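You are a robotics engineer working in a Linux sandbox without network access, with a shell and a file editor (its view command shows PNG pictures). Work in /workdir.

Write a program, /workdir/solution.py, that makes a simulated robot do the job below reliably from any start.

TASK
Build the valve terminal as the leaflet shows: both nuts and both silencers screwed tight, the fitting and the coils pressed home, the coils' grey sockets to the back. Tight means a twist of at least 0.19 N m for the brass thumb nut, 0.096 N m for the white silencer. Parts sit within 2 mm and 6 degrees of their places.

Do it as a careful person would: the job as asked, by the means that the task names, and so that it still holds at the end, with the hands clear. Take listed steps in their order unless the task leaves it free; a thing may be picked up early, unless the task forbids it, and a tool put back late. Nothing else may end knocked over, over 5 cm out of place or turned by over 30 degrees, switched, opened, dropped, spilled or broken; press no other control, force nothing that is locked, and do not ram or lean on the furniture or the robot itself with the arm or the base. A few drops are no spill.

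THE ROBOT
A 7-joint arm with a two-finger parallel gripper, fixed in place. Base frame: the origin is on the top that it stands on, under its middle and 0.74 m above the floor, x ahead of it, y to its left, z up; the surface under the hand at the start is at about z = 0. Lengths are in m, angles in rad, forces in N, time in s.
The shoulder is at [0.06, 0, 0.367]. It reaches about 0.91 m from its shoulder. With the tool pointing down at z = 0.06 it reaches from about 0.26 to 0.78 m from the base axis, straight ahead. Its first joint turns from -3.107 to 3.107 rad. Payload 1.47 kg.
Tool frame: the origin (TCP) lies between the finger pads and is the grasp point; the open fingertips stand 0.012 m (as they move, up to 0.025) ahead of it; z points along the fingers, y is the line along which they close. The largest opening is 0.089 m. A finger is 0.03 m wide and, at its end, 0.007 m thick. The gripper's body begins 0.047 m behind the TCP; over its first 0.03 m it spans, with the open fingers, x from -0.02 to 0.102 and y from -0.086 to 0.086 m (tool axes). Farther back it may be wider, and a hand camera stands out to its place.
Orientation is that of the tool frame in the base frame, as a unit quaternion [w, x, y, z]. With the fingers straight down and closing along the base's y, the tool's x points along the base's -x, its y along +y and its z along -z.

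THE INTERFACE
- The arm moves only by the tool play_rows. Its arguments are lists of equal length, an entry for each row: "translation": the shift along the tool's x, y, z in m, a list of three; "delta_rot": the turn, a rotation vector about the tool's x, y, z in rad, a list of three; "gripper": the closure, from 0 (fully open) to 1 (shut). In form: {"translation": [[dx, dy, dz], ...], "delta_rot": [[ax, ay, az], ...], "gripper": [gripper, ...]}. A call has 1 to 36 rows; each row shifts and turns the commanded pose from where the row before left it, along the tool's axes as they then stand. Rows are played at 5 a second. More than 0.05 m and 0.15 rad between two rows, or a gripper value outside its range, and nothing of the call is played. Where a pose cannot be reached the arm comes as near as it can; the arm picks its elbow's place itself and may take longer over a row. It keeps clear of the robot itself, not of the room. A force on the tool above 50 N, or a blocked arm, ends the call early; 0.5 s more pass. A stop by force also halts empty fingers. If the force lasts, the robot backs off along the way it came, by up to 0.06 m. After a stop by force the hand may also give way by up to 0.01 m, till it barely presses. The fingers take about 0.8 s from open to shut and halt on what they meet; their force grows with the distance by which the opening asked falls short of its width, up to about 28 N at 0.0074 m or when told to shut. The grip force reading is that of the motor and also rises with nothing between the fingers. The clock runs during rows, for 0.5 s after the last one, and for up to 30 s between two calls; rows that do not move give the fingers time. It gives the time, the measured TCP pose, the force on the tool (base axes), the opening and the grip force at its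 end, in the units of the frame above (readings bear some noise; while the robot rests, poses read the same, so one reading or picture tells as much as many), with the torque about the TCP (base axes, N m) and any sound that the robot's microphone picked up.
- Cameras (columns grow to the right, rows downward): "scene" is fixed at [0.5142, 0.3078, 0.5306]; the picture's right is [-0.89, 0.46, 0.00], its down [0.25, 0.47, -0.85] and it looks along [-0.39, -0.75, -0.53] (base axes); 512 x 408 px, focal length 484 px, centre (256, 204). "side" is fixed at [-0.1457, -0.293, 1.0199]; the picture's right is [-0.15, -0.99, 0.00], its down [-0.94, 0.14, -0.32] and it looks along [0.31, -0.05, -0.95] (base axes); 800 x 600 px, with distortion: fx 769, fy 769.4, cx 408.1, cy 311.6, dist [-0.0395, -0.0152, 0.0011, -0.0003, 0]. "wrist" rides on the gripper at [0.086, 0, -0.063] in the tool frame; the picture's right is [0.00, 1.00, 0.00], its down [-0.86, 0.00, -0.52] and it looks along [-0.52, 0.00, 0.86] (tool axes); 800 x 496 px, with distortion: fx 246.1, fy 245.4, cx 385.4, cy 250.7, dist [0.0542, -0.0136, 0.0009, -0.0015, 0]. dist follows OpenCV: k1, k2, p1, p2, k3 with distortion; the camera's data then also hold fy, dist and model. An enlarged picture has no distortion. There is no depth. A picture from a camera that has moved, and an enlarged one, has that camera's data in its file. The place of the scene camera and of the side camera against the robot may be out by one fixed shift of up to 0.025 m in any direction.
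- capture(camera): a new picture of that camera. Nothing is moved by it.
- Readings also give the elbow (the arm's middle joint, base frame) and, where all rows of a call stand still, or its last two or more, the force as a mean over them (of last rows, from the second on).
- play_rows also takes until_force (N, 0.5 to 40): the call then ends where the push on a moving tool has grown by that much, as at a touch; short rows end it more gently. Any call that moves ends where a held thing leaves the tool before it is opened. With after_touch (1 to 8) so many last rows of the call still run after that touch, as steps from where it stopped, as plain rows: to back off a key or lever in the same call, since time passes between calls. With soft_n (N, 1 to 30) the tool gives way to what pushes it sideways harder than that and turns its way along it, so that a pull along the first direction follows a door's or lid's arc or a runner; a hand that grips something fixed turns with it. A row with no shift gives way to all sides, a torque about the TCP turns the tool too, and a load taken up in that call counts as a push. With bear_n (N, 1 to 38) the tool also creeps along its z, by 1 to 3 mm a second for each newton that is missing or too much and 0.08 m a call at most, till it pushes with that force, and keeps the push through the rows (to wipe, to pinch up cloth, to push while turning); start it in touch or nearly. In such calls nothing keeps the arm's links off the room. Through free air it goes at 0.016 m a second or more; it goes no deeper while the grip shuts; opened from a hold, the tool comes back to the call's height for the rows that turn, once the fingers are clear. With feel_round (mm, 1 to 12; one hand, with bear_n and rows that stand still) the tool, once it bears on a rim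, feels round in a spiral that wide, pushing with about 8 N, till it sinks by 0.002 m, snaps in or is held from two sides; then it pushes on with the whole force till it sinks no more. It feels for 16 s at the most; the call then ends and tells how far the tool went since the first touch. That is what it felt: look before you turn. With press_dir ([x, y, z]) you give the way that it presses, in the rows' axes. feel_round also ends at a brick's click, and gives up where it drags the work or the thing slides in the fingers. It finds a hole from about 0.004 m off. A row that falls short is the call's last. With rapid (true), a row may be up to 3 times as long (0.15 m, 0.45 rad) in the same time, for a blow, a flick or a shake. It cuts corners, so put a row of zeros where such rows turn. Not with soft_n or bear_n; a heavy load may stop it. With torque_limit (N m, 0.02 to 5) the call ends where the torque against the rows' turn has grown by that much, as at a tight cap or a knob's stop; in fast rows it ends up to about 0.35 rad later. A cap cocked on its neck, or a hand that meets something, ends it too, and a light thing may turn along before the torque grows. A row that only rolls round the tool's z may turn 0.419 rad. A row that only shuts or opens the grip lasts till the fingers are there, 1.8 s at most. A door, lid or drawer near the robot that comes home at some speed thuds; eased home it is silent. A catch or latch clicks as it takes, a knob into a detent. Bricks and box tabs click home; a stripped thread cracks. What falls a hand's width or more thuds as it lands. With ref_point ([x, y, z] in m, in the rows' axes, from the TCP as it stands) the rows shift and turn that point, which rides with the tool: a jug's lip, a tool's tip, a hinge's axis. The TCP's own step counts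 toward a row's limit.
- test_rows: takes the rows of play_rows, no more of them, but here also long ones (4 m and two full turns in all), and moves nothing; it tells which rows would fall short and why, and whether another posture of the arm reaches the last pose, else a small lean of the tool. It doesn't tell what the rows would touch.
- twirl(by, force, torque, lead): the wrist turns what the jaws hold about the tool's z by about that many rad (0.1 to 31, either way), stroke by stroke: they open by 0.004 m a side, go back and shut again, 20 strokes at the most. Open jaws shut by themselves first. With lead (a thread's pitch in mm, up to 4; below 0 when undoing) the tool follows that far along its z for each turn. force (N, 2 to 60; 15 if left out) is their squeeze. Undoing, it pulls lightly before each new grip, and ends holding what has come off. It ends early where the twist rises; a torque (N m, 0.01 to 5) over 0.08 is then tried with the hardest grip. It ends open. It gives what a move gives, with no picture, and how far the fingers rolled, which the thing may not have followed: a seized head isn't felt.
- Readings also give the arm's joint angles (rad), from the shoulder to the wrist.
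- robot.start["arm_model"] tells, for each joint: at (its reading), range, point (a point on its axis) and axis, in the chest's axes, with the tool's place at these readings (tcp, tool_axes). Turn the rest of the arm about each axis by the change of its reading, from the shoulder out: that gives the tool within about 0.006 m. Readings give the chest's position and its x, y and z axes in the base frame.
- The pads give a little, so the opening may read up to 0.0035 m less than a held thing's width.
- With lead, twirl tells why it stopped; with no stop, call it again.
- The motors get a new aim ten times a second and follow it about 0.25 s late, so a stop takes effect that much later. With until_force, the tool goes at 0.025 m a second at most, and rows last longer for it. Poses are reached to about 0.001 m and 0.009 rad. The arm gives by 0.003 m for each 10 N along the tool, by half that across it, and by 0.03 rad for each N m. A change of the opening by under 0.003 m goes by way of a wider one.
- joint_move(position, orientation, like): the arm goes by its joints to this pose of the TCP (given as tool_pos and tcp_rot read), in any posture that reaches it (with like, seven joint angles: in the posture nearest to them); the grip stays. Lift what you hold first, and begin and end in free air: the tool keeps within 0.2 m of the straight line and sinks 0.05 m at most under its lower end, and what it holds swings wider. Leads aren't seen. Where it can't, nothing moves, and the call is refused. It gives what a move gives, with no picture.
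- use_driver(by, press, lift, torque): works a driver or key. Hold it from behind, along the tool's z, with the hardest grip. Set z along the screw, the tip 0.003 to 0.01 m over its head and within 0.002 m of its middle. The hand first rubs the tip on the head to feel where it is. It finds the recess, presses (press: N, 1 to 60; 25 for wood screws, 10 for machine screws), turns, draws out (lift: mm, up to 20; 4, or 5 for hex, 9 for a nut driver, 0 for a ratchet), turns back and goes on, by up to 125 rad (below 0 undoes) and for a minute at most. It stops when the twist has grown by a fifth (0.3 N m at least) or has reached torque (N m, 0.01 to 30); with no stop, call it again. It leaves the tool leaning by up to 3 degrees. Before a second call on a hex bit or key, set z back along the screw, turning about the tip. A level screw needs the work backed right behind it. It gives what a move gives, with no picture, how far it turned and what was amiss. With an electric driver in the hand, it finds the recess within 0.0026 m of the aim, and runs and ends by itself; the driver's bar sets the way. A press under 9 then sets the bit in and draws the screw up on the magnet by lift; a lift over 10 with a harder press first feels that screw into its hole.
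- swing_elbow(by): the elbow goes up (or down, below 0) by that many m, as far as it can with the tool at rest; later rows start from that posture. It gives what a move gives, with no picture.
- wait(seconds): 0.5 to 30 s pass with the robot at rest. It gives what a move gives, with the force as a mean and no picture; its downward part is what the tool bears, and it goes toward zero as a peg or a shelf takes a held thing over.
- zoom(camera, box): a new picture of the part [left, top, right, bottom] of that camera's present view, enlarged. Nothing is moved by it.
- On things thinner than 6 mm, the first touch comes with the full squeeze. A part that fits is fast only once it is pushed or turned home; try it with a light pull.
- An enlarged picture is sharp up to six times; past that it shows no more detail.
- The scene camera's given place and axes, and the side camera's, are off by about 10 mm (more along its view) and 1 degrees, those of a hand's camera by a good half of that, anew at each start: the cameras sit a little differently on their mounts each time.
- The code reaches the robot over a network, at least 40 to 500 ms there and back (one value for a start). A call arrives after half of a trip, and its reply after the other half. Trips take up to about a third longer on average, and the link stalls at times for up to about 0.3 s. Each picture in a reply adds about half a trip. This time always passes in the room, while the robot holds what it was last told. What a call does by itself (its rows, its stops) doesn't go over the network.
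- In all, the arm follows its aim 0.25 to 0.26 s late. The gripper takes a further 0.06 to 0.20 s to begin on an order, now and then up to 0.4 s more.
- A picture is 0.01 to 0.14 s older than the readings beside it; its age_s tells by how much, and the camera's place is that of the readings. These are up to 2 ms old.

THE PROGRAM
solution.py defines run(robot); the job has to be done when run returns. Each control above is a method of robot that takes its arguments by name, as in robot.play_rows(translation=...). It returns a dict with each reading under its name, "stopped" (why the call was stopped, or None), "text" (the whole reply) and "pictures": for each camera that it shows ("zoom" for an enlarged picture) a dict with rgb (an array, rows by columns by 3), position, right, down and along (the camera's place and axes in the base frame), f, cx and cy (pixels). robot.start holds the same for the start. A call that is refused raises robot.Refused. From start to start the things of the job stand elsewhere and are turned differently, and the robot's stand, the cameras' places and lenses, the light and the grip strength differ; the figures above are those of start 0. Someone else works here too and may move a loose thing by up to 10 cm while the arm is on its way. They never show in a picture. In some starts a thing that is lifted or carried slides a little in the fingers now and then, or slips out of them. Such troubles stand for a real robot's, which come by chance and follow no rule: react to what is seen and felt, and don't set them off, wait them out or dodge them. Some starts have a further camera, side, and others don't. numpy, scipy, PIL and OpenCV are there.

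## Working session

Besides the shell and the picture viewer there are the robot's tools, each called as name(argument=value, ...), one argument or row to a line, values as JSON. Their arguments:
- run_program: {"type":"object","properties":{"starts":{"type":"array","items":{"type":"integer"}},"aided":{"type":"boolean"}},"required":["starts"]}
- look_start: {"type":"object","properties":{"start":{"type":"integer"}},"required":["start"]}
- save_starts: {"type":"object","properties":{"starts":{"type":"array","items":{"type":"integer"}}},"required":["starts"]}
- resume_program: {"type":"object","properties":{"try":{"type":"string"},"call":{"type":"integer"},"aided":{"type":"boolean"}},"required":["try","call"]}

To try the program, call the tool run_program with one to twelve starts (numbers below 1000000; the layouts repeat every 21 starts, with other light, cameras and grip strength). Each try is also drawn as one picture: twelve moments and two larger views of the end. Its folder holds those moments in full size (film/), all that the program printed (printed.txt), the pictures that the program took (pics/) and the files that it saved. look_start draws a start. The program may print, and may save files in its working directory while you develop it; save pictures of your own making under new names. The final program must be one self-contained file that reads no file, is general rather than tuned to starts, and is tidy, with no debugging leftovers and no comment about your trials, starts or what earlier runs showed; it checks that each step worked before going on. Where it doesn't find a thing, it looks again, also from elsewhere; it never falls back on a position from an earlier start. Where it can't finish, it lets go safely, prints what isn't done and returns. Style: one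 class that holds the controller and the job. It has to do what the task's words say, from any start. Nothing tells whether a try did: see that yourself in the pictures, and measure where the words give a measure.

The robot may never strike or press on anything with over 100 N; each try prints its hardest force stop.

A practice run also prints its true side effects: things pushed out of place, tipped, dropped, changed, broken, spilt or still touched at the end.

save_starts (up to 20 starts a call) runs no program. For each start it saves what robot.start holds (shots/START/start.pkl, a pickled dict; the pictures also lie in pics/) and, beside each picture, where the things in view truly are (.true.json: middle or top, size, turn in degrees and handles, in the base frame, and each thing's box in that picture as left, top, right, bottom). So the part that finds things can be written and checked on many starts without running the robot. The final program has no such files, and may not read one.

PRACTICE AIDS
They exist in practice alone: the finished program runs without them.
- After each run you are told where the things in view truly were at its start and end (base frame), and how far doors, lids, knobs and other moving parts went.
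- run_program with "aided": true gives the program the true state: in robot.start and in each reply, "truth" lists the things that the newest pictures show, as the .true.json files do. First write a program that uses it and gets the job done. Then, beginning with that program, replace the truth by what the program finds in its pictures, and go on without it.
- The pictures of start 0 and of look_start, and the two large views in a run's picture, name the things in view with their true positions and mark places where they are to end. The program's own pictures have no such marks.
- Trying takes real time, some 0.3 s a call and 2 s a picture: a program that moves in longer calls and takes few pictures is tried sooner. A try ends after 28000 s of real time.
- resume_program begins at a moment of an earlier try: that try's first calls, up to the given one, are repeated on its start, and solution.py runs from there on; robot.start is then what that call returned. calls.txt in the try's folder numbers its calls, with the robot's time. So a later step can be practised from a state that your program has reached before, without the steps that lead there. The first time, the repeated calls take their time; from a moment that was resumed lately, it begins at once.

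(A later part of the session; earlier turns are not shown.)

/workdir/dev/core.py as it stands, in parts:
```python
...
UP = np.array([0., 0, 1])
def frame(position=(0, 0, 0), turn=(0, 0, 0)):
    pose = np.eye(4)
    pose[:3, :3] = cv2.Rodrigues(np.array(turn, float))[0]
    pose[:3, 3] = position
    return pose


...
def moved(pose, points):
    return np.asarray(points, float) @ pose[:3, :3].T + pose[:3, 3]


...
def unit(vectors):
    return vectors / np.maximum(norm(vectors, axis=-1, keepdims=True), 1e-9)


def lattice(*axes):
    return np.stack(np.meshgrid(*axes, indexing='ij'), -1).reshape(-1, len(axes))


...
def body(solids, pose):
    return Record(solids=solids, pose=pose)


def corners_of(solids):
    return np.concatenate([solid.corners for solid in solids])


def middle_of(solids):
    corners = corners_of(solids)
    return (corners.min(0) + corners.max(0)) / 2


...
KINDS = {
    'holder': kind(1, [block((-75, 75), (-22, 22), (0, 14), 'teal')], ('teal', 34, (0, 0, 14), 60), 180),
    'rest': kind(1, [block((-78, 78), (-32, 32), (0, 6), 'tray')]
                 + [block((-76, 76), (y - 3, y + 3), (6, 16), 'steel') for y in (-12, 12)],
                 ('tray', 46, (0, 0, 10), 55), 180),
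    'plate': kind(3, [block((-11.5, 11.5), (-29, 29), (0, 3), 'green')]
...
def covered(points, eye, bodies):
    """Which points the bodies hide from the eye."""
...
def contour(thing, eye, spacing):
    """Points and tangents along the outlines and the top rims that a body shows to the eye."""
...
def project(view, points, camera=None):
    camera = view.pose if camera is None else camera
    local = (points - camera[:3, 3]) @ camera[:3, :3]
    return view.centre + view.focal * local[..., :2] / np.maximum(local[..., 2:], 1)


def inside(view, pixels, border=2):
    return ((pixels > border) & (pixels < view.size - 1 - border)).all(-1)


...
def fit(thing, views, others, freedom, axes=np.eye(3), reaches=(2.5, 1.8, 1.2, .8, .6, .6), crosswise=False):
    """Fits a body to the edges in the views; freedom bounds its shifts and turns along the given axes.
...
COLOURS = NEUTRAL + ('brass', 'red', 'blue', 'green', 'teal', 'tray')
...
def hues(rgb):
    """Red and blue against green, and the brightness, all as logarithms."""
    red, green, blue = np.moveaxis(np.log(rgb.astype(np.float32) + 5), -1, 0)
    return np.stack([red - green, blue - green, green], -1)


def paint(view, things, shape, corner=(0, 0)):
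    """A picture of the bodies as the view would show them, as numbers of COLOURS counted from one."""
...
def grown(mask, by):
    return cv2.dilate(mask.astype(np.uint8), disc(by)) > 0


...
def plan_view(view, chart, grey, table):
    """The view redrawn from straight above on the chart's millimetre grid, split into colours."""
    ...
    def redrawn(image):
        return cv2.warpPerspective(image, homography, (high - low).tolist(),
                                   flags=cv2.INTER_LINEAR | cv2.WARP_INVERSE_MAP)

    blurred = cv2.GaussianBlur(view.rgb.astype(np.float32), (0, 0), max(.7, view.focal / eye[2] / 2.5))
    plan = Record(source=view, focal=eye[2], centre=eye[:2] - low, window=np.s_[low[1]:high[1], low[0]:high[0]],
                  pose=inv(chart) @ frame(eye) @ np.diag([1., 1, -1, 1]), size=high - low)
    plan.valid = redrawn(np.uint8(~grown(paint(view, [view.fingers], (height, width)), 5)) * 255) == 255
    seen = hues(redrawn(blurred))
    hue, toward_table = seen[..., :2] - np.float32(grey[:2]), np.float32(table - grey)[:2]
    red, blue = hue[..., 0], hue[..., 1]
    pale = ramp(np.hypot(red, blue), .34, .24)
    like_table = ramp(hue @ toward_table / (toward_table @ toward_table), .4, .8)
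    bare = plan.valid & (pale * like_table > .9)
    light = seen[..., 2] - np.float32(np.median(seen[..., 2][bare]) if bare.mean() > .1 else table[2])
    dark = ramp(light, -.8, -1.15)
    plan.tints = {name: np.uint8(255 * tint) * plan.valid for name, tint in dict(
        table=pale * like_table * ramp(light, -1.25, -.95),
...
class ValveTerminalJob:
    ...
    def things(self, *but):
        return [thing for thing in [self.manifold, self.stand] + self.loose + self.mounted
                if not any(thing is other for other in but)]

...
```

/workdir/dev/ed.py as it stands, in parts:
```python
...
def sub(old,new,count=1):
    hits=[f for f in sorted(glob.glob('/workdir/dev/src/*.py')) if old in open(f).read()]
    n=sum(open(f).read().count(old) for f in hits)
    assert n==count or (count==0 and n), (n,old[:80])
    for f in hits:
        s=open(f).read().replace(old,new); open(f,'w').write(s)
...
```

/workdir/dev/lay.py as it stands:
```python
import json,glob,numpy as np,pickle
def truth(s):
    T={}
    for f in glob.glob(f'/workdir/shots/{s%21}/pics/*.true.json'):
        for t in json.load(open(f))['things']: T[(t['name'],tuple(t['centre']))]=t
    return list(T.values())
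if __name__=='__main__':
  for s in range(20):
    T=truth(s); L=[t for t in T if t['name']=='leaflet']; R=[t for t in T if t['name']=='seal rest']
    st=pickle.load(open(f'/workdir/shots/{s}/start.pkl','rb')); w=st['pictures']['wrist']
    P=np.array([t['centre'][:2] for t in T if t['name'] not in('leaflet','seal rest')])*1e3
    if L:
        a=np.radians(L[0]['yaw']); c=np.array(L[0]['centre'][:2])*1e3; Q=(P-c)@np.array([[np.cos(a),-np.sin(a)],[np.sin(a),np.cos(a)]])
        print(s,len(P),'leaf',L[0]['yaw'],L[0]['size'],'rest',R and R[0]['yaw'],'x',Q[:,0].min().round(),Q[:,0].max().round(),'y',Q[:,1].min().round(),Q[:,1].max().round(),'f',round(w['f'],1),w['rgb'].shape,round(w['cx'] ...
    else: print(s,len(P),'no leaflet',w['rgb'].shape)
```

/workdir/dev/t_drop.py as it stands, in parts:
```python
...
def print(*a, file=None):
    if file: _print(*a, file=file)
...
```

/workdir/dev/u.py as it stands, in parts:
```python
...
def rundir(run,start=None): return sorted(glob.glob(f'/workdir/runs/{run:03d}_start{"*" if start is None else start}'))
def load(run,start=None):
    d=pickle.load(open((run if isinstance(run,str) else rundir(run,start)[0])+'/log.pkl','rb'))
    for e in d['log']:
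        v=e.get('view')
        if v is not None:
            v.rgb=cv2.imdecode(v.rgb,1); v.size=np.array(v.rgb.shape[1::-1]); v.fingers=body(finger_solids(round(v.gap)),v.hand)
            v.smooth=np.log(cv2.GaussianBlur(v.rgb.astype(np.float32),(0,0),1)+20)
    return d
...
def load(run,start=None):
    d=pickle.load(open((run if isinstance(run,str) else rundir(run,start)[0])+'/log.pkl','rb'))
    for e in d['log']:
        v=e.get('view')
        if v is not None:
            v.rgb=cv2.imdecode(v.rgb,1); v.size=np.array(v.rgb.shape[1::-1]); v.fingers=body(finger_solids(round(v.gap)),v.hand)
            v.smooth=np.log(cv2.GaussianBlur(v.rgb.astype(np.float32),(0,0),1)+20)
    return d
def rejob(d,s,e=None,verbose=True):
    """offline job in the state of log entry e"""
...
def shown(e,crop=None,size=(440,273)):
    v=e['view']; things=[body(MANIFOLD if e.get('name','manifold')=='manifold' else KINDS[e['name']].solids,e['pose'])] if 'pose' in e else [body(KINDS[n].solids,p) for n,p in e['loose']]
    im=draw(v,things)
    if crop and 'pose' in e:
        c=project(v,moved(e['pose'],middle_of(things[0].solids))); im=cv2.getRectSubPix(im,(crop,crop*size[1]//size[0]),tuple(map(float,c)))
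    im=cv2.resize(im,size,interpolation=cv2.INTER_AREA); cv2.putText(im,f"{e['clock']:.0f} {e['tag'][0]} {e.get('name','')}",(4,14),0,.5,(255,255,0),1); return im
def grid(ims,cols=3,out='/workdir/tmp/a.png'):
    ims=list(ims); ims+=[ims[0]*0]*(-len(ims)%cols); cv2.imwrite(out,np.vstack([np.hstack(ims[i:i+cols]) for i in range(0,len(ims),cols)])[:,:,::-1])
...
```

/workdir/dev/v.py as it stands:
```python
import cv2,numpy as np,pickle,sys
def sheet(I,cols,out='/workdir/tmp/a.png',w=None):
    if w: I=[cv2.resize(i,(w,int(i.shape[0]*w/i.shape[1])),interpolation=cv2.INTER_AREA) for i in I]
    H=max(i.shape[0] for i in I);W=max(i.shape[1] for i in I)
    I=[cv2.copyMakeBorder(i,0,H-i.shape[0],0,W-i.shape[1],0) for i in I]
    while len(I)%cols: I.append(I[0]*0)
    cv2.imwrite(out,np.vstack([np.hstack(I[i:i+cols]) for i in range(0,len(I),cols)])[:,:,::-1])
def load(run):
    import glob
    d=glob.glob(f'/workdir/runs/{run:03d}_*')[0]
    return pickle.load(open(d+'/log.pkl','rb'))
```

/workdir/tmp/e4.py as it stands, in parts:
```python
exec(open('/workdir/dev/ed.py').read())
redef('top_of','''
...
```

```bash
cd /workdir; cat dev/src/20_see.py
```

```text
# Pictures

def project(view, points, camera=None):
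    camera = view.pose if camera is None else camera
    local = (points - camera[:3, 3]) @ camera[:3, :3]
    return view.centre + view.focal * local[..., :2] / np.maximum(local[..., 2:], 1)


def inside(view, pixels, border=2):
    return ((pixels > border) & (pixels < view.size - 1 - border)).all(-1)


def onto_plane(view, pixels, z):
    slopes = (np.array(pixels, float) - view.centre) / view.focal
    rays = np.c_[slopes, np.ones(len(slopes))] @ view.pose[:3, :3].T
    return view.pose[:3, 3] + rays * (view.pose[2, 3] - z) / np.maximum(-rays[:, 2:], .05)


def sample(image, pixels):
    pixels = np.ascontiguousarray(pixels, np.float32)
    return cv2.remap(image, pixels, None, cv2.INTER_LINEAR, borderMode=cv2.BORDER_REPLICATE)


def peaks(score, least, span):
    rows, columns = np.nonzero((score > least) & (score >= cv2.dilate(score, np.ones((span, span), np.uint8))))
    return np.c_[rows, columns][np.argsort(-score[rows, columns])]


def trace(view, thing, others, reach):
    """Looks across a body's expected outline for the picture's edges, up to reach mm to either side."""
    eye = view.pose[:3, 3]
    points, tangents = contour(thing, eye, 1.3)
    seen = inside(view, project(view, points), 4) & ~covered(points, eye, [thing, view.fingers, *others])
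    points, tangents = points[seen], tangents[seen]
    if len(points) < 12:
        return None
    pixels = project(view, points)
    normals = unit(project(view, points + .1 * tangents) - pixels)[:, ::-1] * (1, -1)
    scale = view.focal / ((points - eye) @ view.pose[:3, 2]).mean()
    half = int(2 * reach * scale) + 3
    offsets = np.arange(-half, half + 1) / 2
    profiles = sample(view.smooth, pixels[:, None] + normals[:, None] * offsets[:, None])
    slopes = norm(np.gradient(profiles, axis=1), axis=2) * 2
    crest = (slopes[:, 1:-1] >= slopes[:, :-2]) & (slopes[:, 1:-1] >= slopes[:, 2:])
    merit = crest * np.sqrt(slopes[:, 1:-1]) * np.exp(-.5 * (offsets[1:-1] / offsets[-1]) ** 2)
    best, row = merit.argmax(1) + 1, np.arange(len(points))
    before, top, after = (slopes[row, best + k] for k in (-1, 0, 1))
    shift = offsets[best] + np.clip((after - before) / np.maximum(2 * top - before - after, 1e-6), -1, 1) / 4
    weights = np.clip((top - .015) / .025, 0, 1) * (merit.max(1) > 0)
    return Record(view=view, points=points, normals=normals, scale=scale, weights=weights,
                  found=pixels + normals * shift[:, None])


def misses(edges, points, camera=None):
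    return ((project(edges.view, points, camera) - edges.found) * edges.normals).sum(1) / edges.scale


def fit(thing, views, others, freedom, axes=np.eye(3), reaches=(2.5, 1.8, 1.2, .8, .6, .6), crosswise=False):
    """Fits a body to the edges in the views; freedom bounds its shifts and turns along the given axes.

    Gives the pose and the share of the expected outline that the least convincing picture bears out. With crosswise,
    only edges that run across the picture count, as only these tell of a change in height.
    """
    pivot = moved(thing.pose, middle_of(thing.solids))
    basis = np.kron(np.eye(2), axes) * freedom
    state, pose, support = np.zeros(6), thing.pose, 0
    for reach in reaches:
        traced = [trace(view, body(thing.solids, pose), others, reach) for view in views]
        traced = [edges for edges in traced if edges]
        if not traced:
            return pose, 0

        def errors(trial):
            change = nudged(thing.pose, basis @ trial, pivot) @ inv(pose)
            return np.concatenate([misses(edges, moved(change, edges.points)) for edges in traced])

        heed = np.concatenate([edges.normals[:, 1] ** (4 * crosswise) for edges in traced])
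        weights = heed * np.concatenate([edges.weights for edges in traced])
        error = errors(state)
        slopes = np.array([errors(state + step) - error for step in np.eye(6) * .01]).T / .01
        change = np.zeros(6)
        for _ in range(6):
            trust = weights / (1 + ((error + slopes @ change) / (reach / 3)) ** 2)
            change = -np.linalg.solve(slopes.T * trust @ slopes + np.eye(6), slopes.T * trust @ error + state)
        state += change
        pose = nudged(thing.pose, basis @ state, pivot)
        tolerance = max(.35, .8 / min(edges.scale for edges in traced))
        borne = weights * (np.abs(error + slopes @ change) < tolerance)
        firsts = np.cumsum([0] + [len(edges.points) for edges in traced[:-1]])
        support = (np.add.reduceat(borne, firsts) / np.add.reduceat(heed, firsts)).min()
    return pose, support


def best_of(fits):
    return max(fits, key=lambda result: result[1])


def find_manifold(view):
    """The manifold's pose in this view, guessed from its grid of air holes and proved by its edges, or None."""
    width, height = view.size
    corners = onto_plane(view, [(0, 0), (width, 0), (0, height), (width, height)], DECK)[:, :2]
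    low, cell = np.maximum(corners.min(0), view.pose[:2, 3] - 450), .6
    xs, ys = (np.arange(a, b, cell) for a, b in zip(low, np.minimum(corners.max(0), view.pose[:2, 3] + 450)))
    pixels = project(view, lattice(xs, ys, [DECK])).reshape(len(xs), len(ys), 2)
    shade = sample(view.smooth, pixels).mean(2)
    dark = (cv2.GaussianBlur(shade, (0, 0), 5) - cv2.GaussianBlur(shade, (0, 0), 2)) * inside(view, pixels)
    spots = low @ (1, 1j) + cell * peaks(dark, .05, 7)[:700] @ (1, 1j)
    first, last = np.nonzero(np.abs(np.abs(spots - spots[:, None]) / 76 - 1) < .16)
    if not len(first):
        return None
    middles, steps = (spots[first] + spots[last]) / 2, (spots[last] - spots[first]) / 76
    grid = np.array(AIR_HOLES) @ (1, 1j)
    nearest = cKDTree(np.c_[spots.real, spots.imag])
    places = middles[:, None] + steps[:, None] * grid
    distances, matches = nearest.query(np.stack([places.real, places.imag], -1))
    scores = np.maximum(0, 1 - (distances / 2) ** 2).sum(1)
    best, most = None, .45
    for index in np.argsort(-scores)[:6]:
        if scores[index] < 6:
            break
        used = distances[index] < 2
        step, middle = np.polyfit(grid[used], spots[matches[index, used]], 1)
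        seen = view.pose[:3, 3] + ((middle.real, middle.imag, DECK) - view.pose[:3, 3]) / abs(step)
        guess = body(MANIFOLD, level(*seen - (0, 0, DECK), np.angle(step)))
        pose, support = fit(guess, [view], [], (5, 5, 5, .02, .02, .03), reaches=(3.5, 2.5, 1.8, 1.2, .8, .6))
        if support > most:
            best, most = pose, support
    return best


def given_mount(views):
    """Where the pictures' own data place the camera on the tool, leaving out a common offset of the readings."""
    turns = np.array([view.read[:3, :3] for view in views])
    shifts = np.array([(view.given - view.read)[:3, 3] for view in views])
    terms = np.concatenate([np.c_[turn, np.eye(3)[:, :2]] for turn in turns])
    return frame(np.linalg.lstsq(terms, shifts.ravel(), rcond=None)[0][:3],
                 np.mean([turn_of(inv(view.read) @ view.given) for view in views], 0))


def adjust_mount(sightings, manifold):
    """The camera mount's error, the manifold's pose that agrees best with all sightings, and their scatter."""
    traced = [(one.edges, moved(inv(one.pose), one.edges.points)) for one in sightings]
    spread = np.array([8, 8, 8, .015, .015, .015, 50, 50, .2, .005, .005])

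    def unpack(state):
        values = state * spread
        return frame(values[:3], values[3:6]), manifold @ level(*values[6:8], 0, values[8]), values[9:]

    def errors(state):
        mount, pose, lean = unpack(state)
        return np.concatenate([state * .7] + [
            edges.weights * misses(edges, moved(pose, points), nudged(
                edges.view.given @ mount, np.r_[0, 0, 0, lean, 0], edges.view.hand[:3, 3]))
            for edges, points in traced])

    state = least_squares(errors, np.zeros(11)).x
    state = least_squares(errors, state, loss='soft_l1', f_scale=.15).x
    return (*unpack(state)[:2], np.median(np.abs(errors(state))))
```

```bash
cd /workdir; cat > tmp/v1.py <<'E'
exec(open('/workdir/dev/u.py').read())
ims=[]
for s,t0,t1 in((5,610,700),(9,276,330)):
    d=load(27,s); L=[e for e in d['log'] if e.get('view') is not None and t0<e['clock']<t1]
    print(s,[(round(e['clock']),e['tag'][0]) for e in L])
    ims+=[shown(e,size=(520,322)) for e in L[:3]]
grid(ims,3)
E
python3 tmp/v1.py; grep -A30 "DROP way blue" runs/027_start9/trace.txt | cut -c1-170 | head -50
```

```text
5 [(614, 'SEAT?'), (617, 'view'), (649, 'view'), (661, 'view'), (687, 'view')]
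9 [(279, 'SEAT?'), (280, 'view'), (285, 'view'), (289, 'view'), (291, 'view'), (294, 'view'), (321, 'view'), (321, 'view'), (321, 'view'), (321, 'view'), (321, 'view'), (321, 'view'), (321, 'view'), (321, 'view')]
[271] DROP way blue valve [408.13 194.16 102.66]
[275] TROUBLE the blue valve slipped out of the fingers 
[279] SEAT? blue valve 0.25 0.442 [ 0.3  -0.1   1.52] [-0.05  0.05  0.06]
[390] TROUBLE a blue valve was not found 
[397] SEAT? blue valve 0.264 0.456 [ 0.34 -0.02 -0.96] [ 0.05  0.09 -0.16]
[459] no route [-49.27 269.96 186.98] [ 1.54 -0.67 -0.02  3.06  0.34  0.81 -1.93] [ 26.41 219.19 187.11]
[459] no route [-49.27 269.96 236.98] [ 1.54 -0.67 -0.02  3.06  0.34  0.81 -1.93] [ 26.41 219.19 187.11]
[517] TROUBLE a blue valve was not found 
[524] SEAT? blue valve 0.293 0.484 [ 0.39 -0.12  0.21] [-0.    0.09 -0.37]
[586] no route [-48.63 269.81 186.98] [ 1.54 -0.67 -0.01  3.06  0.34  0.81 -1.92] [ 26.54 218.93 186.83]
[586] no route [-48.63 269.81 236.98] [ 1.54 -0.67 -0.01  3.06  0.34  0.81 -1.92] [ 26.54 218.93 186.83]
[645] TROUBLE a blue valve was not found 
```

View /workdir/tmp/a.png

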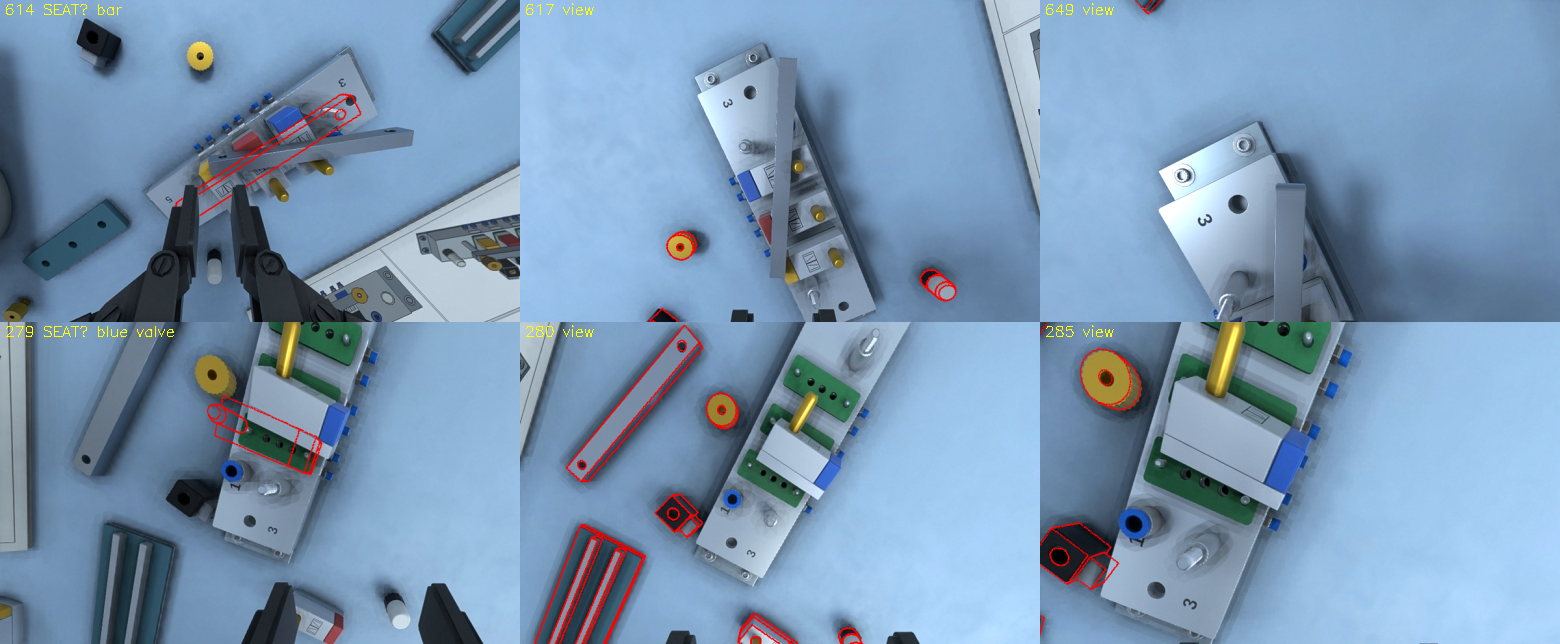

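```bash
cd /workdir; cat dev/dbg.py dev/ed.py mk.sh; for r in 025 026 027; do for d in runs/${r}_*; do echo "== $d $(ls -la $d/log.pkl | awk '{print $5}')"; grep -E "DROP|slipped out" $d/trace.txt | grep -v "TROUBLE.*xx" | awk '/DROP/{print; d=1; next} /slipped/{if(!d)print; d=0}' | cut -c1-60 | tr '\n' ';' ; echo; done; done
```

```text
import pickle, time, traceback
np.set_printoptions(precision=2, suppress=True, linewidth=200)
LOG = []
def _note(self, *words, brief=False, **data):
    if words:
        line = f"[{self.reading['clock']:.0f}] " + ' '.join(str(round(float(w), 3) if isinstance(w, (float, np.floating)) else w) for w in words)
        with open('full.txt', 'a') as f: print(line, file=f)
        if not brief and words[0] not in ('guess', 'view'):
            with open('trace.txt', 'a') as f: print(line, file=f)
    if data:
        v = data.get('view')
        if v is not None: data['view'] = Record(**{k: (cv2.imencode('.jpg', x, [1, 97])[1] if k == 'rgb' else x) for k, x in vars(v).items() if k in ('rgb', 'focal', 'centre', 'given', 'pose', 'hand')}, gap=self.gap())
        LOG.append(dict(data, tag=words, clock=self.reading['clock'], loose=[(p.name, p.pose) for p in self.loose], mounted=[(p.name, p.pose) for p in self.mounted]))
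ValveTerminalJob.note = _note
def _save(job):
    pickle.dump(dict(log=LOG, mount_error=job.mount_error, manifold=job.manifold and job.manifold.pose, grey=job.grey, table=job.table, clutter=np.packbits(job.clutter)), open('log.pkl', 'wb'))
import glob
def sub(old,new,count=1):
    hits=[f for f in sorted(glob.glob('/workdir/dev/src/*.py')) if old in open(f).read()]
    n=sum(open(f).read().count(old) for f in hits)
    assert n==count or (count==0 and n), (n,old[:80])
    for f in hits:
        s=open(f).read().replace(old,new); open(f,'w').write(s)
def redef(name,new):
    """replace a whole def (top-level or method)"""
    import re
    for f in sorted(glob.glob('/workdir/dev/src/*.py')):
        s=open(f).read(); m=re.search(r'^( *)def '+name+r'\(',s,re.M)
        if m:
            ind=len(m.group(1)); rest=s[m.end():]
            e=re.search(r'\n\n+ {0,%d}[^\s]'%ind,rest)
            end=m.end()+(e.start()+1 if e else len(rest))
            open(f,'w').write(s[:m.start()]+new.strip('\n')+'\n'+s[end:] if new.strip() else s[:m.start()]+s[end:].lstrip('\n')); return
    raise KeyError(name)
#!/bin/bash
# usage: mk.sh tailfile
cd /workdir; cat dev/src/*.py > dev/core.py; cat dev/core.py dev/dbg.py dev/$1 > solution.py; python3 -m py_compile solution.py && wc -l dev/core.py
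== runs/025_start0 14640245
[1133] TROUBLE the nut slipped out of the fingers ;
== runs/025_start16 11435458

== runs/025_start17 10920602
[187] TROUBLE the silencer slipped out of the fingers ;
== runs/025_start4 10081248

== runs/025_start6 14943157
[1311] TROUBLE the coil slipped out of the fingers ;
== runs/025_start8 10410594
[466] TROUBLE the plate slipped out of the fingers ;[707] TROUBLE the plate slipped out of the fingers ;
== runs/026_start1 27334003
[289] DROP hover blue valve [427.83 -74.    47.01];
== runs/026_start10 33397554
[289] DROP hover blue valve [427.37 -72.9   47.05];
== runs/026_start13 46849554
[490] DROP hover nut [ 236.07 -276.64   90.37];[516] DROP above nut [ 235.27 -276.03  108.96];[924] DROP hover nut [ 236.79 -407.76   91.04];[965] DROP hover nut [ 236.01 -408.26   80.59];[1256] DROP hover coil [ 265.2  -304.25   98.75];[1284] DROP way coil [ 287.9  -327.76  114.44];[2752] DROP hover coil [ 265.65 -342.77   98.7 ];
== runs/026_start15 31741200
[293] DROP way blue valve [369.68  16.92 102.92];[329] DROP hover blue valve [356.1  -72.26  47.55];
== runs/026_start18 22740483
[262] DROP way blue valve [362.5  -63.26 110.29];[447] DROP lift blue valve [ 188.86 -152.41  102.01];[572] DROP way red valve [222.67  63.77  98.12];[651] DROP lift red valve [492.18  64.59 109.38];
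== runs/026_start9 18717340
[287] DROP above blue valve [405.6  200.06 102.22];[371] DROP way blue valve [420.55 182.25 103.  ];[493] DROP hover red valve [443.62 199.86  47.89];
== runs/027_start13 39251135
[489] DROP hover nut [ 234.58 -276.91   91.65];[715] DROP hover nut [ 234.59 -409.11   89.96];[970] DROP way nut [ 179.08 -443.32  103.48];[2540] DROP way coil [ 288.77 -353.15  117.99];[2579] DROP hover coil [ 264.94 -304.29   98.76];
== runs/027_start18 8976942
[92] DROP lift fitting [ 659.35 -414.45   86.87];[123] DROP lift fitting [ 656.98 -423.17   91.2 ];[235] DROP hover silencer [384.33 -22.21  38.23];[374] DROP hover silencer [ 531.37 -169.09   38.32];[505] DROP way plate [413.55  52.58 104.07];[546] DROP way plate [427.47 -57.93 102.51];[628] DROP hover plate [ 453.29 -100.17   46.68];[705] DROP hover plate [ 453.43 -100.7    47.22];[751] DROP hover plate [ 480.82 -126.89   46.72];[818] DROP hover plate [ 481.1  -126.66   46.57];
== runs/027_start2 13044501
[98] DROP lift fitting [ 491.78 -278.02  100.31];[131] DROP hover fitting [421.92 -38.97  36.84];[176] DROP way silencer [529.79 -90.01  99.46];[288] DROP above silencer [385.74 -23.2  101.55];[609] DROP hover silencer [ 532.53 -171.09   37.85];[721] DROP above silencer [ 532.33 -171.94   78.81];[935] DROP above plate [428.46 -73.96 102.44];[1014] DROP hover plate [427.8  -74.12  48.21];[1069] DROP above plate [ 455.42 -100.71   98.91];[1143] DROP way plate [454.52  -1.2   79.13];[1215] DROP hover plate [ 481.47 -127.98   46.72];
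== runs/027_start5 19878720
[299] DROP hover blue valve [421.   139.55  46.19];[339] DROP above red valve [393.99 112.03 110.04];[397] DROP above yellow valve [367.22  85.4  108.59];[481] DROP way yellow valve [387.75 224.07 112.32];[606] DROP way bar [418.17 127.4  111.05];
== runs/027_start7 13728065
[527] DROP lift nut [541.74 -11.84 109.15];[566] DROP above nut [398.25 -61.92 109.46];[786] DROP above nut [ 492.31 -154.36  102.35];[856] DROP hover nut [ 492.98 -155.56   91.42];[1088] DROP above coil [438.29 -61.05 112.4 ];[1142] DROP lift coil [ 772.35 -363.38  110.4 ];[1186] DROP hover coil [466.46 -88.39  98.84];[1241] DROP way coil [ 678.56 -312.49  125.83];[1372] DROP lift coil [ 469.43 -293.4   116.57];
== runs/027_start9 12924316
[271] DROP way blue valve [408.13 194.16 102.66];
```

```bash
cd /workdir; cp -r dev/src dev/src_bak_ctx7; cat > dev/src/33_pose.py <<'E'


# Finding a part that may lie any way

BEARINGS = 8
ANGLES = np.arange(160) * 2.39996
SIGHTS = np.linspace(-.994, .994, 160)
SIGHTS = np.c_[np.c_[np.cos(ANGLES), np.sin(ANGLES)] * np.sqrt(1 - SIGHTS ** 2)[:, None], SIGHTS]


@lru_cache(maxsize=None)
def aspects(name):
    """How a part looks from each of SIGHTS: points on its outline and its face, with tangents, colours and weights."""
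    part, aspects = body(KINDS[name].solids, frame(-middle_of(KINDS[name].solids))), []
    for sight in SIGHTS:
        camera = frame(250 * sight, unit(np.cross(sight, UP)) * np.arccos(-sight[2]))
        view = Record(pose=camera, focal=250, centre=np.array([100, 100]))
        points, tangents = contour(part, camera[:3, 3], 1)
        shown = np.flatnonzero(~covered(points, camera[:3, 3], [part]) & (np.abs(tangents @ sight) < .9))
        rim = shown[((np.arange(40) + .5) / 40 * len(shown)).astype(int)]
        labels = paint(view, [part], (200, 200))
        rows, columns = np.nonzero(labels)
        order = np.argsort(labels[rows, columns], kind='stable')
        rows, columns = rows[order], columns[order]
        codes = labels[rows, columns]
        shares = np.cumsum(np.bincount(codes)[codes] ** -.4)
        face = np.searchsorted(shares, (np.arange(24) + .5) / 24 * shares[-1])
        spots = moved(camera, np.c_[columns[face] - 100, rows[face] - 100, np.full(24, 250)])
        aspects.append((np.r_[points[rim], spots, points[rim] + tangents[rim]], codes[face] + BEARINGS - 1,
                        np.r_[np.full(40, len(shown) / 40), np.full(24, .15 * len(codes) / 24)]))
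    return [np.array(column, kind) for column, kind in zip(zip(*aspects), (np.float32, int, np.float32))]


def evidence(plan, known):
    """What an edge of each bearing and each colour would explain at each pixel, beyond what the known bodies do.

    Gives the layers as a function of the blur.
    """
    eye, shape = plan.pose[:3, 3], plan.valid.shape
    tints = np.float32([plan.ground] + [plan.tints[name] for name in COLOURS]) / 255
    gains = tints[1:] - np.take_along_axis(tints, paint(plan, known, shape)[None], 0)
    across, down = (cv2.Sobel(plan.shades, cv2.CV_32F, *order) / 8 for order in ((1, 0), (0, 1)))
    edges = cv2.Canny(np.int16(1000 * across), np.int16(1000 * down), 14, 28, L2gradient=True) > 0
    bearings = np.angle(((across + 1j * down) ** 2).sum(2)) + np.pi
    drawn = np.zeros(shape, bool)
    for thing in known:
        points = contour(thing, eye, 1)[0]
        points = points[inside(plan, project(plan, points))]
        if len(points):
            pixels = np.int32(project(plan, points[~covered(points, eye, known)]) + .5)
            drawn[pixels[:, 1], pixels[:, 0]] = True
    edges &= ~grown(drawn, 1) & ~grown(~plan.valid, 2)
    distances = np.array([cv2.distanceTransform(np.uint8(~edges | (np.cos(bearings - bearing) < .7)), cv2.DIST_L2, 3)
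                          for bearing in np.arange(BEARINGS) * 2 * np.pi / BEARINGS])
    heeded = plan.valid & ~grown(drawn, 1)

    @lru_cache(maxsize=None)
    def layers(blur):
        near = np.exp(-.5 * (distances / blur) ** 2)
        usual = np.array([cv2.GaussianBlur(layer, (0, 0), 12) for layer in near])
        blurred = np.array([cv2.GaussianBlur(gain, (0, 0), .6 * blur) for gain in gains])
        return np.pad(np.r_[(near - .15 - .7 * usual) * heeded, blurred * plan.valid], ((0, 0), (1, 1), (1, 1)))

    plan.layers = layers


def merits(name, middles, turns, plans, blur):
    """How much of the evidence a part would explain at each of these places of its middle and rotation matrices."""
    shapes, colours, weights = aspects(name)
    totals = np.zeros(len(middles))
    for plan, start in product(plans, range(0, len(middles), 500)):
        some, layers = np.s_[start:start + 500], plan.layers(blur)
        sight = np.einsum('nij,ni->nj', turns[some], plan.pose[:3, 3] - middles[some])
        aspect = (sight @ SIGHTS.T).argmax(1)
        axes = np.float32(plan.pose[:3, :3].T @ turns[some])
        offsets = np.float32((middles[some] - plan.pose[:3, 3]) @ plan.pose[:3, :3])
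        x, y, z = np.swapaxes(axes @ shapes[aspect].transpose(0, 2, 1) + offsets[:, :, None], 0, 1)
        x, y = (value * np.float32(plan.focal) / z + np.float32(centre + 1.5) for value, centre in zip((x, y), plan.centre))
        bearings = np.arctan2(y[:, 64:] - y[:, :40], x[:, 64:] - x[:, :40]) * (BEARINGS / np.pi) + BEARINGS + .5
        kinds = np.c_[bearings.astype(int) % BEARINGS, colours[aspect]]
        rows, columns = (np.clip(value[:, :64], 0, size - 1).astype(int) for value, size in zip((y, x), layers.shape[1:]))
        totals[some] += (layers[kinds, rows, columns] * weights[aspect]).sum(1)
    return totals / len(plans)


def likely_poses(name, plans, spot, radius, floor, chance):
    """The poses near a spot in which a part would explain most, bred from many chance ones; best first.

    floor gives the height of what is solid under some points.
    """
    solids = KINDS[name].solids
    middle, half = middle_of(solids), np.ptp(corners_of(solids), axis=0) / 2
    arms = np.sqrt(half @ half - half ** 2)
    count = int(20 * radius ** 2) + 40000
    middles = np.c_[spot + chance.uniform(-radius, radius, (count, 2)), np.zeros(count)]
    middles[:, 2] = floor(middles) + half.min() + chance.exponential(14, count)
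    turns = Rotation.random(count, random_state=chance).as_matrix()
    for kept, blur in ((3000, 4), (1500, 4), (800, 4), (500, 2.5), (300, 2.5), (200, 2.5), (120, 1.3), (60, 1.3)):
        scores = merits(name, middles, turns, plans, blur)
        best = np.argsort(-scores)[:kept]
        middles, turns, scores = middles[best], turns[best], scores[best]
        for _ in range(min(40, 25000 // kept)):
            steps = chance.normal(0, blur, (kept, 6)) * chance.uniform(.2, 1.3, (kept, 1)) * (chance.random((kept, 6)) < .6)
            trial = middles + steps[:, :3] * (1, 1, 2), turns @ Rotation.from_rotvec(1.5 * steps[:, 3:] / arms).as_matrix()
            tried = merits(name, *trial, plans, blur)
            better = (tried > scores) & (trial[0][:, 2] > floor(trial[0]) + half.min() - 2)
            middles[better], turns[better], scores[better] = trial[0][better], trial[1][better], tried[better]
    poses = []
    for index in np.argsort(-scores):
        pose = frame(middles[index], Rotation.from_matrix(turns[index]).as_rotvec()) @ frame(-middle)
        poses.append((scores[index], pose))
    return poses
E
python3 - <<'E'
exec(open('/workdir/dev/ed.py').read())
sub("""    seen = hues(redrawn(blurred))
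""","""    seen, plan.shades = hues(redrawn(blurred)), np.log(redrawn(blurred) + 20)
""")
E
cat > tmp/l1.py <<'E'
exec(open('/workdir/dev/u.py').read())
def pickviews(L,t0,t1,spot,n=3):
    c=[]
    for e in L:
        v=e.get('view')
        if v is None or not t0<e['clock']<t1 or e['tag'][0] in('steady','seat','slid?'): continue
        P=np.r_[spot,35]+lattice((-25,25),(-25,25),[0]); 
        if inside(v,project(v,P),5).all() and not covered(P,v.pose[:3,3],[v.fingers]).any() and v.focal/norm(v.pose[:3,3]-P[0])>1.3 and v.pose[2,3]>150 and norm(v.pose[:2,3]-spot)<150: c.append(e)
    out=[min(c,key=lambda e:norm(e['view'].pose[:2,3]-spot))]
    while len(out)<n: out.append(max(c,key=lambda e:min(norm((e['view'].pose-o['view'].pose)[:2,3]) for o in out)))
    return out
def case(run,s,name,t0,t1,spot,radius=90):
    d=load(run,s); E=pickviews(d['log'],t0,t1,np.array(spot,float)); j=rejob(d,s,E[0],verbose=False)
    j.loose=[p for p in j.loose if not(p.name==name and norm(p.pose[:2,3]-spot)<90)]
    V=[e['view'] for e in E]; print(run,s,name,[(round(e['clock']),e['view'].pose[:3,3]-np.r_[spot,0]) for e in E])
    return j,V
if __name__=='__main__':
  ims=[]
  for c in ((27,9,'blue valve',276,400,(440,188)),(27,5,'bar',612,900,(421,135))):
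    j,V=case(*c); t=time.time(); name=c[2]
    plans=[plan_view(v,j.chart,j.grey,j.table) for v in V]
    for p in plans: evidence(p,j.things())
    aspects(name); t1=time.time()
    floor=lambda P:np.where((np.abs(moved(inv(j.manifold.pose),P)[:,:2])<(120,34)).all(1),30,0)
    R=likely_poses(name,plans,np.array(c[5])+(25,-20),90,floor,j.chance); print(t1-t,time.time()-t1,[round(r[0]) for r in R[::4]])
    b=body(KINDS[name].solids,R[0][1]); print(moved(b.pose,middle_of(b.solids)))
    pose,sup=fit(b,V,j.things(),(4,4,4,.15,.15,.15)); print(sup)
    ims+=[shown(dict(view=v,pose=b.pose,name=name,clock=0,tag=['']),crop=520) for v in V]
    l=plans[0].layers(1.3); ims.append(cv2.resize(np.dstack([np.uint8(np.clip(l[:8].max(0)*255,0,255))]*3),(440,273)))
  grid(ims,4)
E
python3 tmp/l1.py
```

```text
27 9 blue valve [(352, array([  7.77,  16.57, 347.28])), (387, array([-81.13,   6.94, 237.2 ])), (390, array([ 78.36,   8.19, 237.49]))]
0.9959700107574463 5.101501941680908 [354, 344, 342, 339, 330, 319, 319, 305, 302, 294, 283, 270, 263, 254, 246]
[440.99 189.08  51.14]
0.6376524366461456
27 5 bar [(793, array([  5.87,  11.91, 321.59])), (900, array([-82.4 ,  33.75, 222.51])), (825, array([ 80.28,  28.49, 221.74]))]
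0.9518795013427734 4.850130081176758 [230, 199, 187, 178, 175, 171, 163, 158, 155, 152, 150, 147, 145, 144, 142]
[422.84 135.69  70.6 ]
0.7187406338973722
```

View /workdir/tmp/a.png

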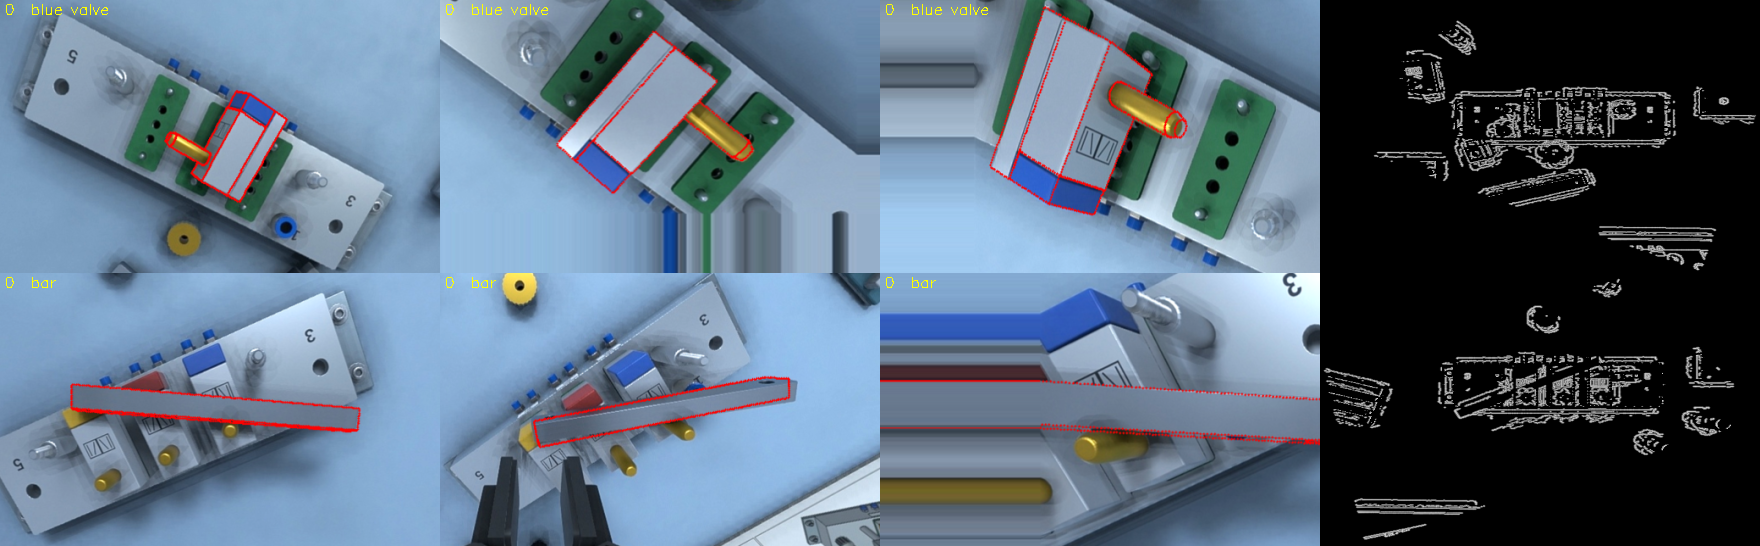

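```bash
cd /workdir; cat > tmp/l2.py <<'E'
exec(open('/workdir/tmp/l1.py').read().split("if __name__")[0])
def allcases():
    out=[]
    for r in (24,25,26,27):
        for dd in rundir(r):
            s=int(dd.split('start')[-1])
            try: d=load(r,s)
            except Exception: continue
            L=d['log']; seen=[]
            for i,e in enumerate(L):
                if e['tag'][0]=='stereo':
                    m=moved(e['pose'],middle_of(KINDS[e['name']].solids))
                    if any(n==e['name'] and norm(m-p)<14 for n,p in seen): continue
                    seen.append((e['name'],m)); e0=[x for x in L[:i] if x['tag'][0]=='inspect'][-1]
                    if e0['view'] is e['view']: continue
                    j=rejob(d,s,e0,verbose=False); part=min([p for p in j.loose if p.name==e['name']],key=lambda p:norm(p.pose-e0['pose']))
                    out.append(dict(id=f"{r}/{s}/{e['clock']:.0f}",name=e['name'],pose=e['pose'],sup=e['tag'][-1],views=[vars(e0['view']).copy(),vars(e['view']).copy()],M=d['manifold'],grey=d['grey'],table=d['table'],loose=[(p.name,p.pose) for p in j.loose if p is not part],mounted=e0['mounted']))
    return out
C=allcases(); pickle.dump(C,open('/workdir/tmp/cases.pkl','wb')); print(len(C)); print([(c['id'],c['name']) for c in C])
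E
python3 tmp/l2.py
```

```text
46
[('24/14/164', 'silencer'), ('24/16/518', 'plate'), ('24/16/850', 'bar'), ('24/4/93', 'fitting'), ('24/4/435', 'silencer'), ('25/0/107', 'fitting'), ('25/16/110', 'fitting'), ('25/16/566', 'plate'), ('25/17/351', 'silencer'), ('25/4/91', 'fitting'), ('25/8/473', 'plate'), ('26/13/545', 'nut'), ('26/13/944', 'nut'), ('26/13/2865', 'coil'), ('26/13/2924', 'coil'), ('26/13/3048', 'coil'), ('26/13/3916', 'coil'), ('26/18/466', 'blue valve'), ('26/18/586', 'red valve'), ('26/18/666', 'red valve'), ('26/9/306', 'blue valve'), ('26/9/383', 'blue valve'), ('27/13/738', 'nut'), ('27/13/769', 'nut'), ('27/13/908', 'nut'), ('27/13/986', 'nut'), ('27/13/1397', 'nut'), ('27/13/1441', 'nut'), ('27/18/139', 'fitting'), ('27/18/561', 'plate'), ('27/18/648', 'plate'), ('27/18/762', 'plate'), ('27/2/192', 'silencer'), ('27/2/301', 'silencer'), ('27/2/335', 'silencer'), ('27/2/622', 'silencer'), ('27/2/656', 'silencer'), ('27/2/744', 'silencer'), ('27/2/1086', 'plate'), ('27/5/425', 'yellow valve'), ('27/5/498', 'yellow valve'), ('27/5/1366', 'bar'), ('27/5/1387', 'bar'), ('27/7/466', 'nut'), ('27/7/1295', 'coil'), ('27/7/1492', 'coil')]
```

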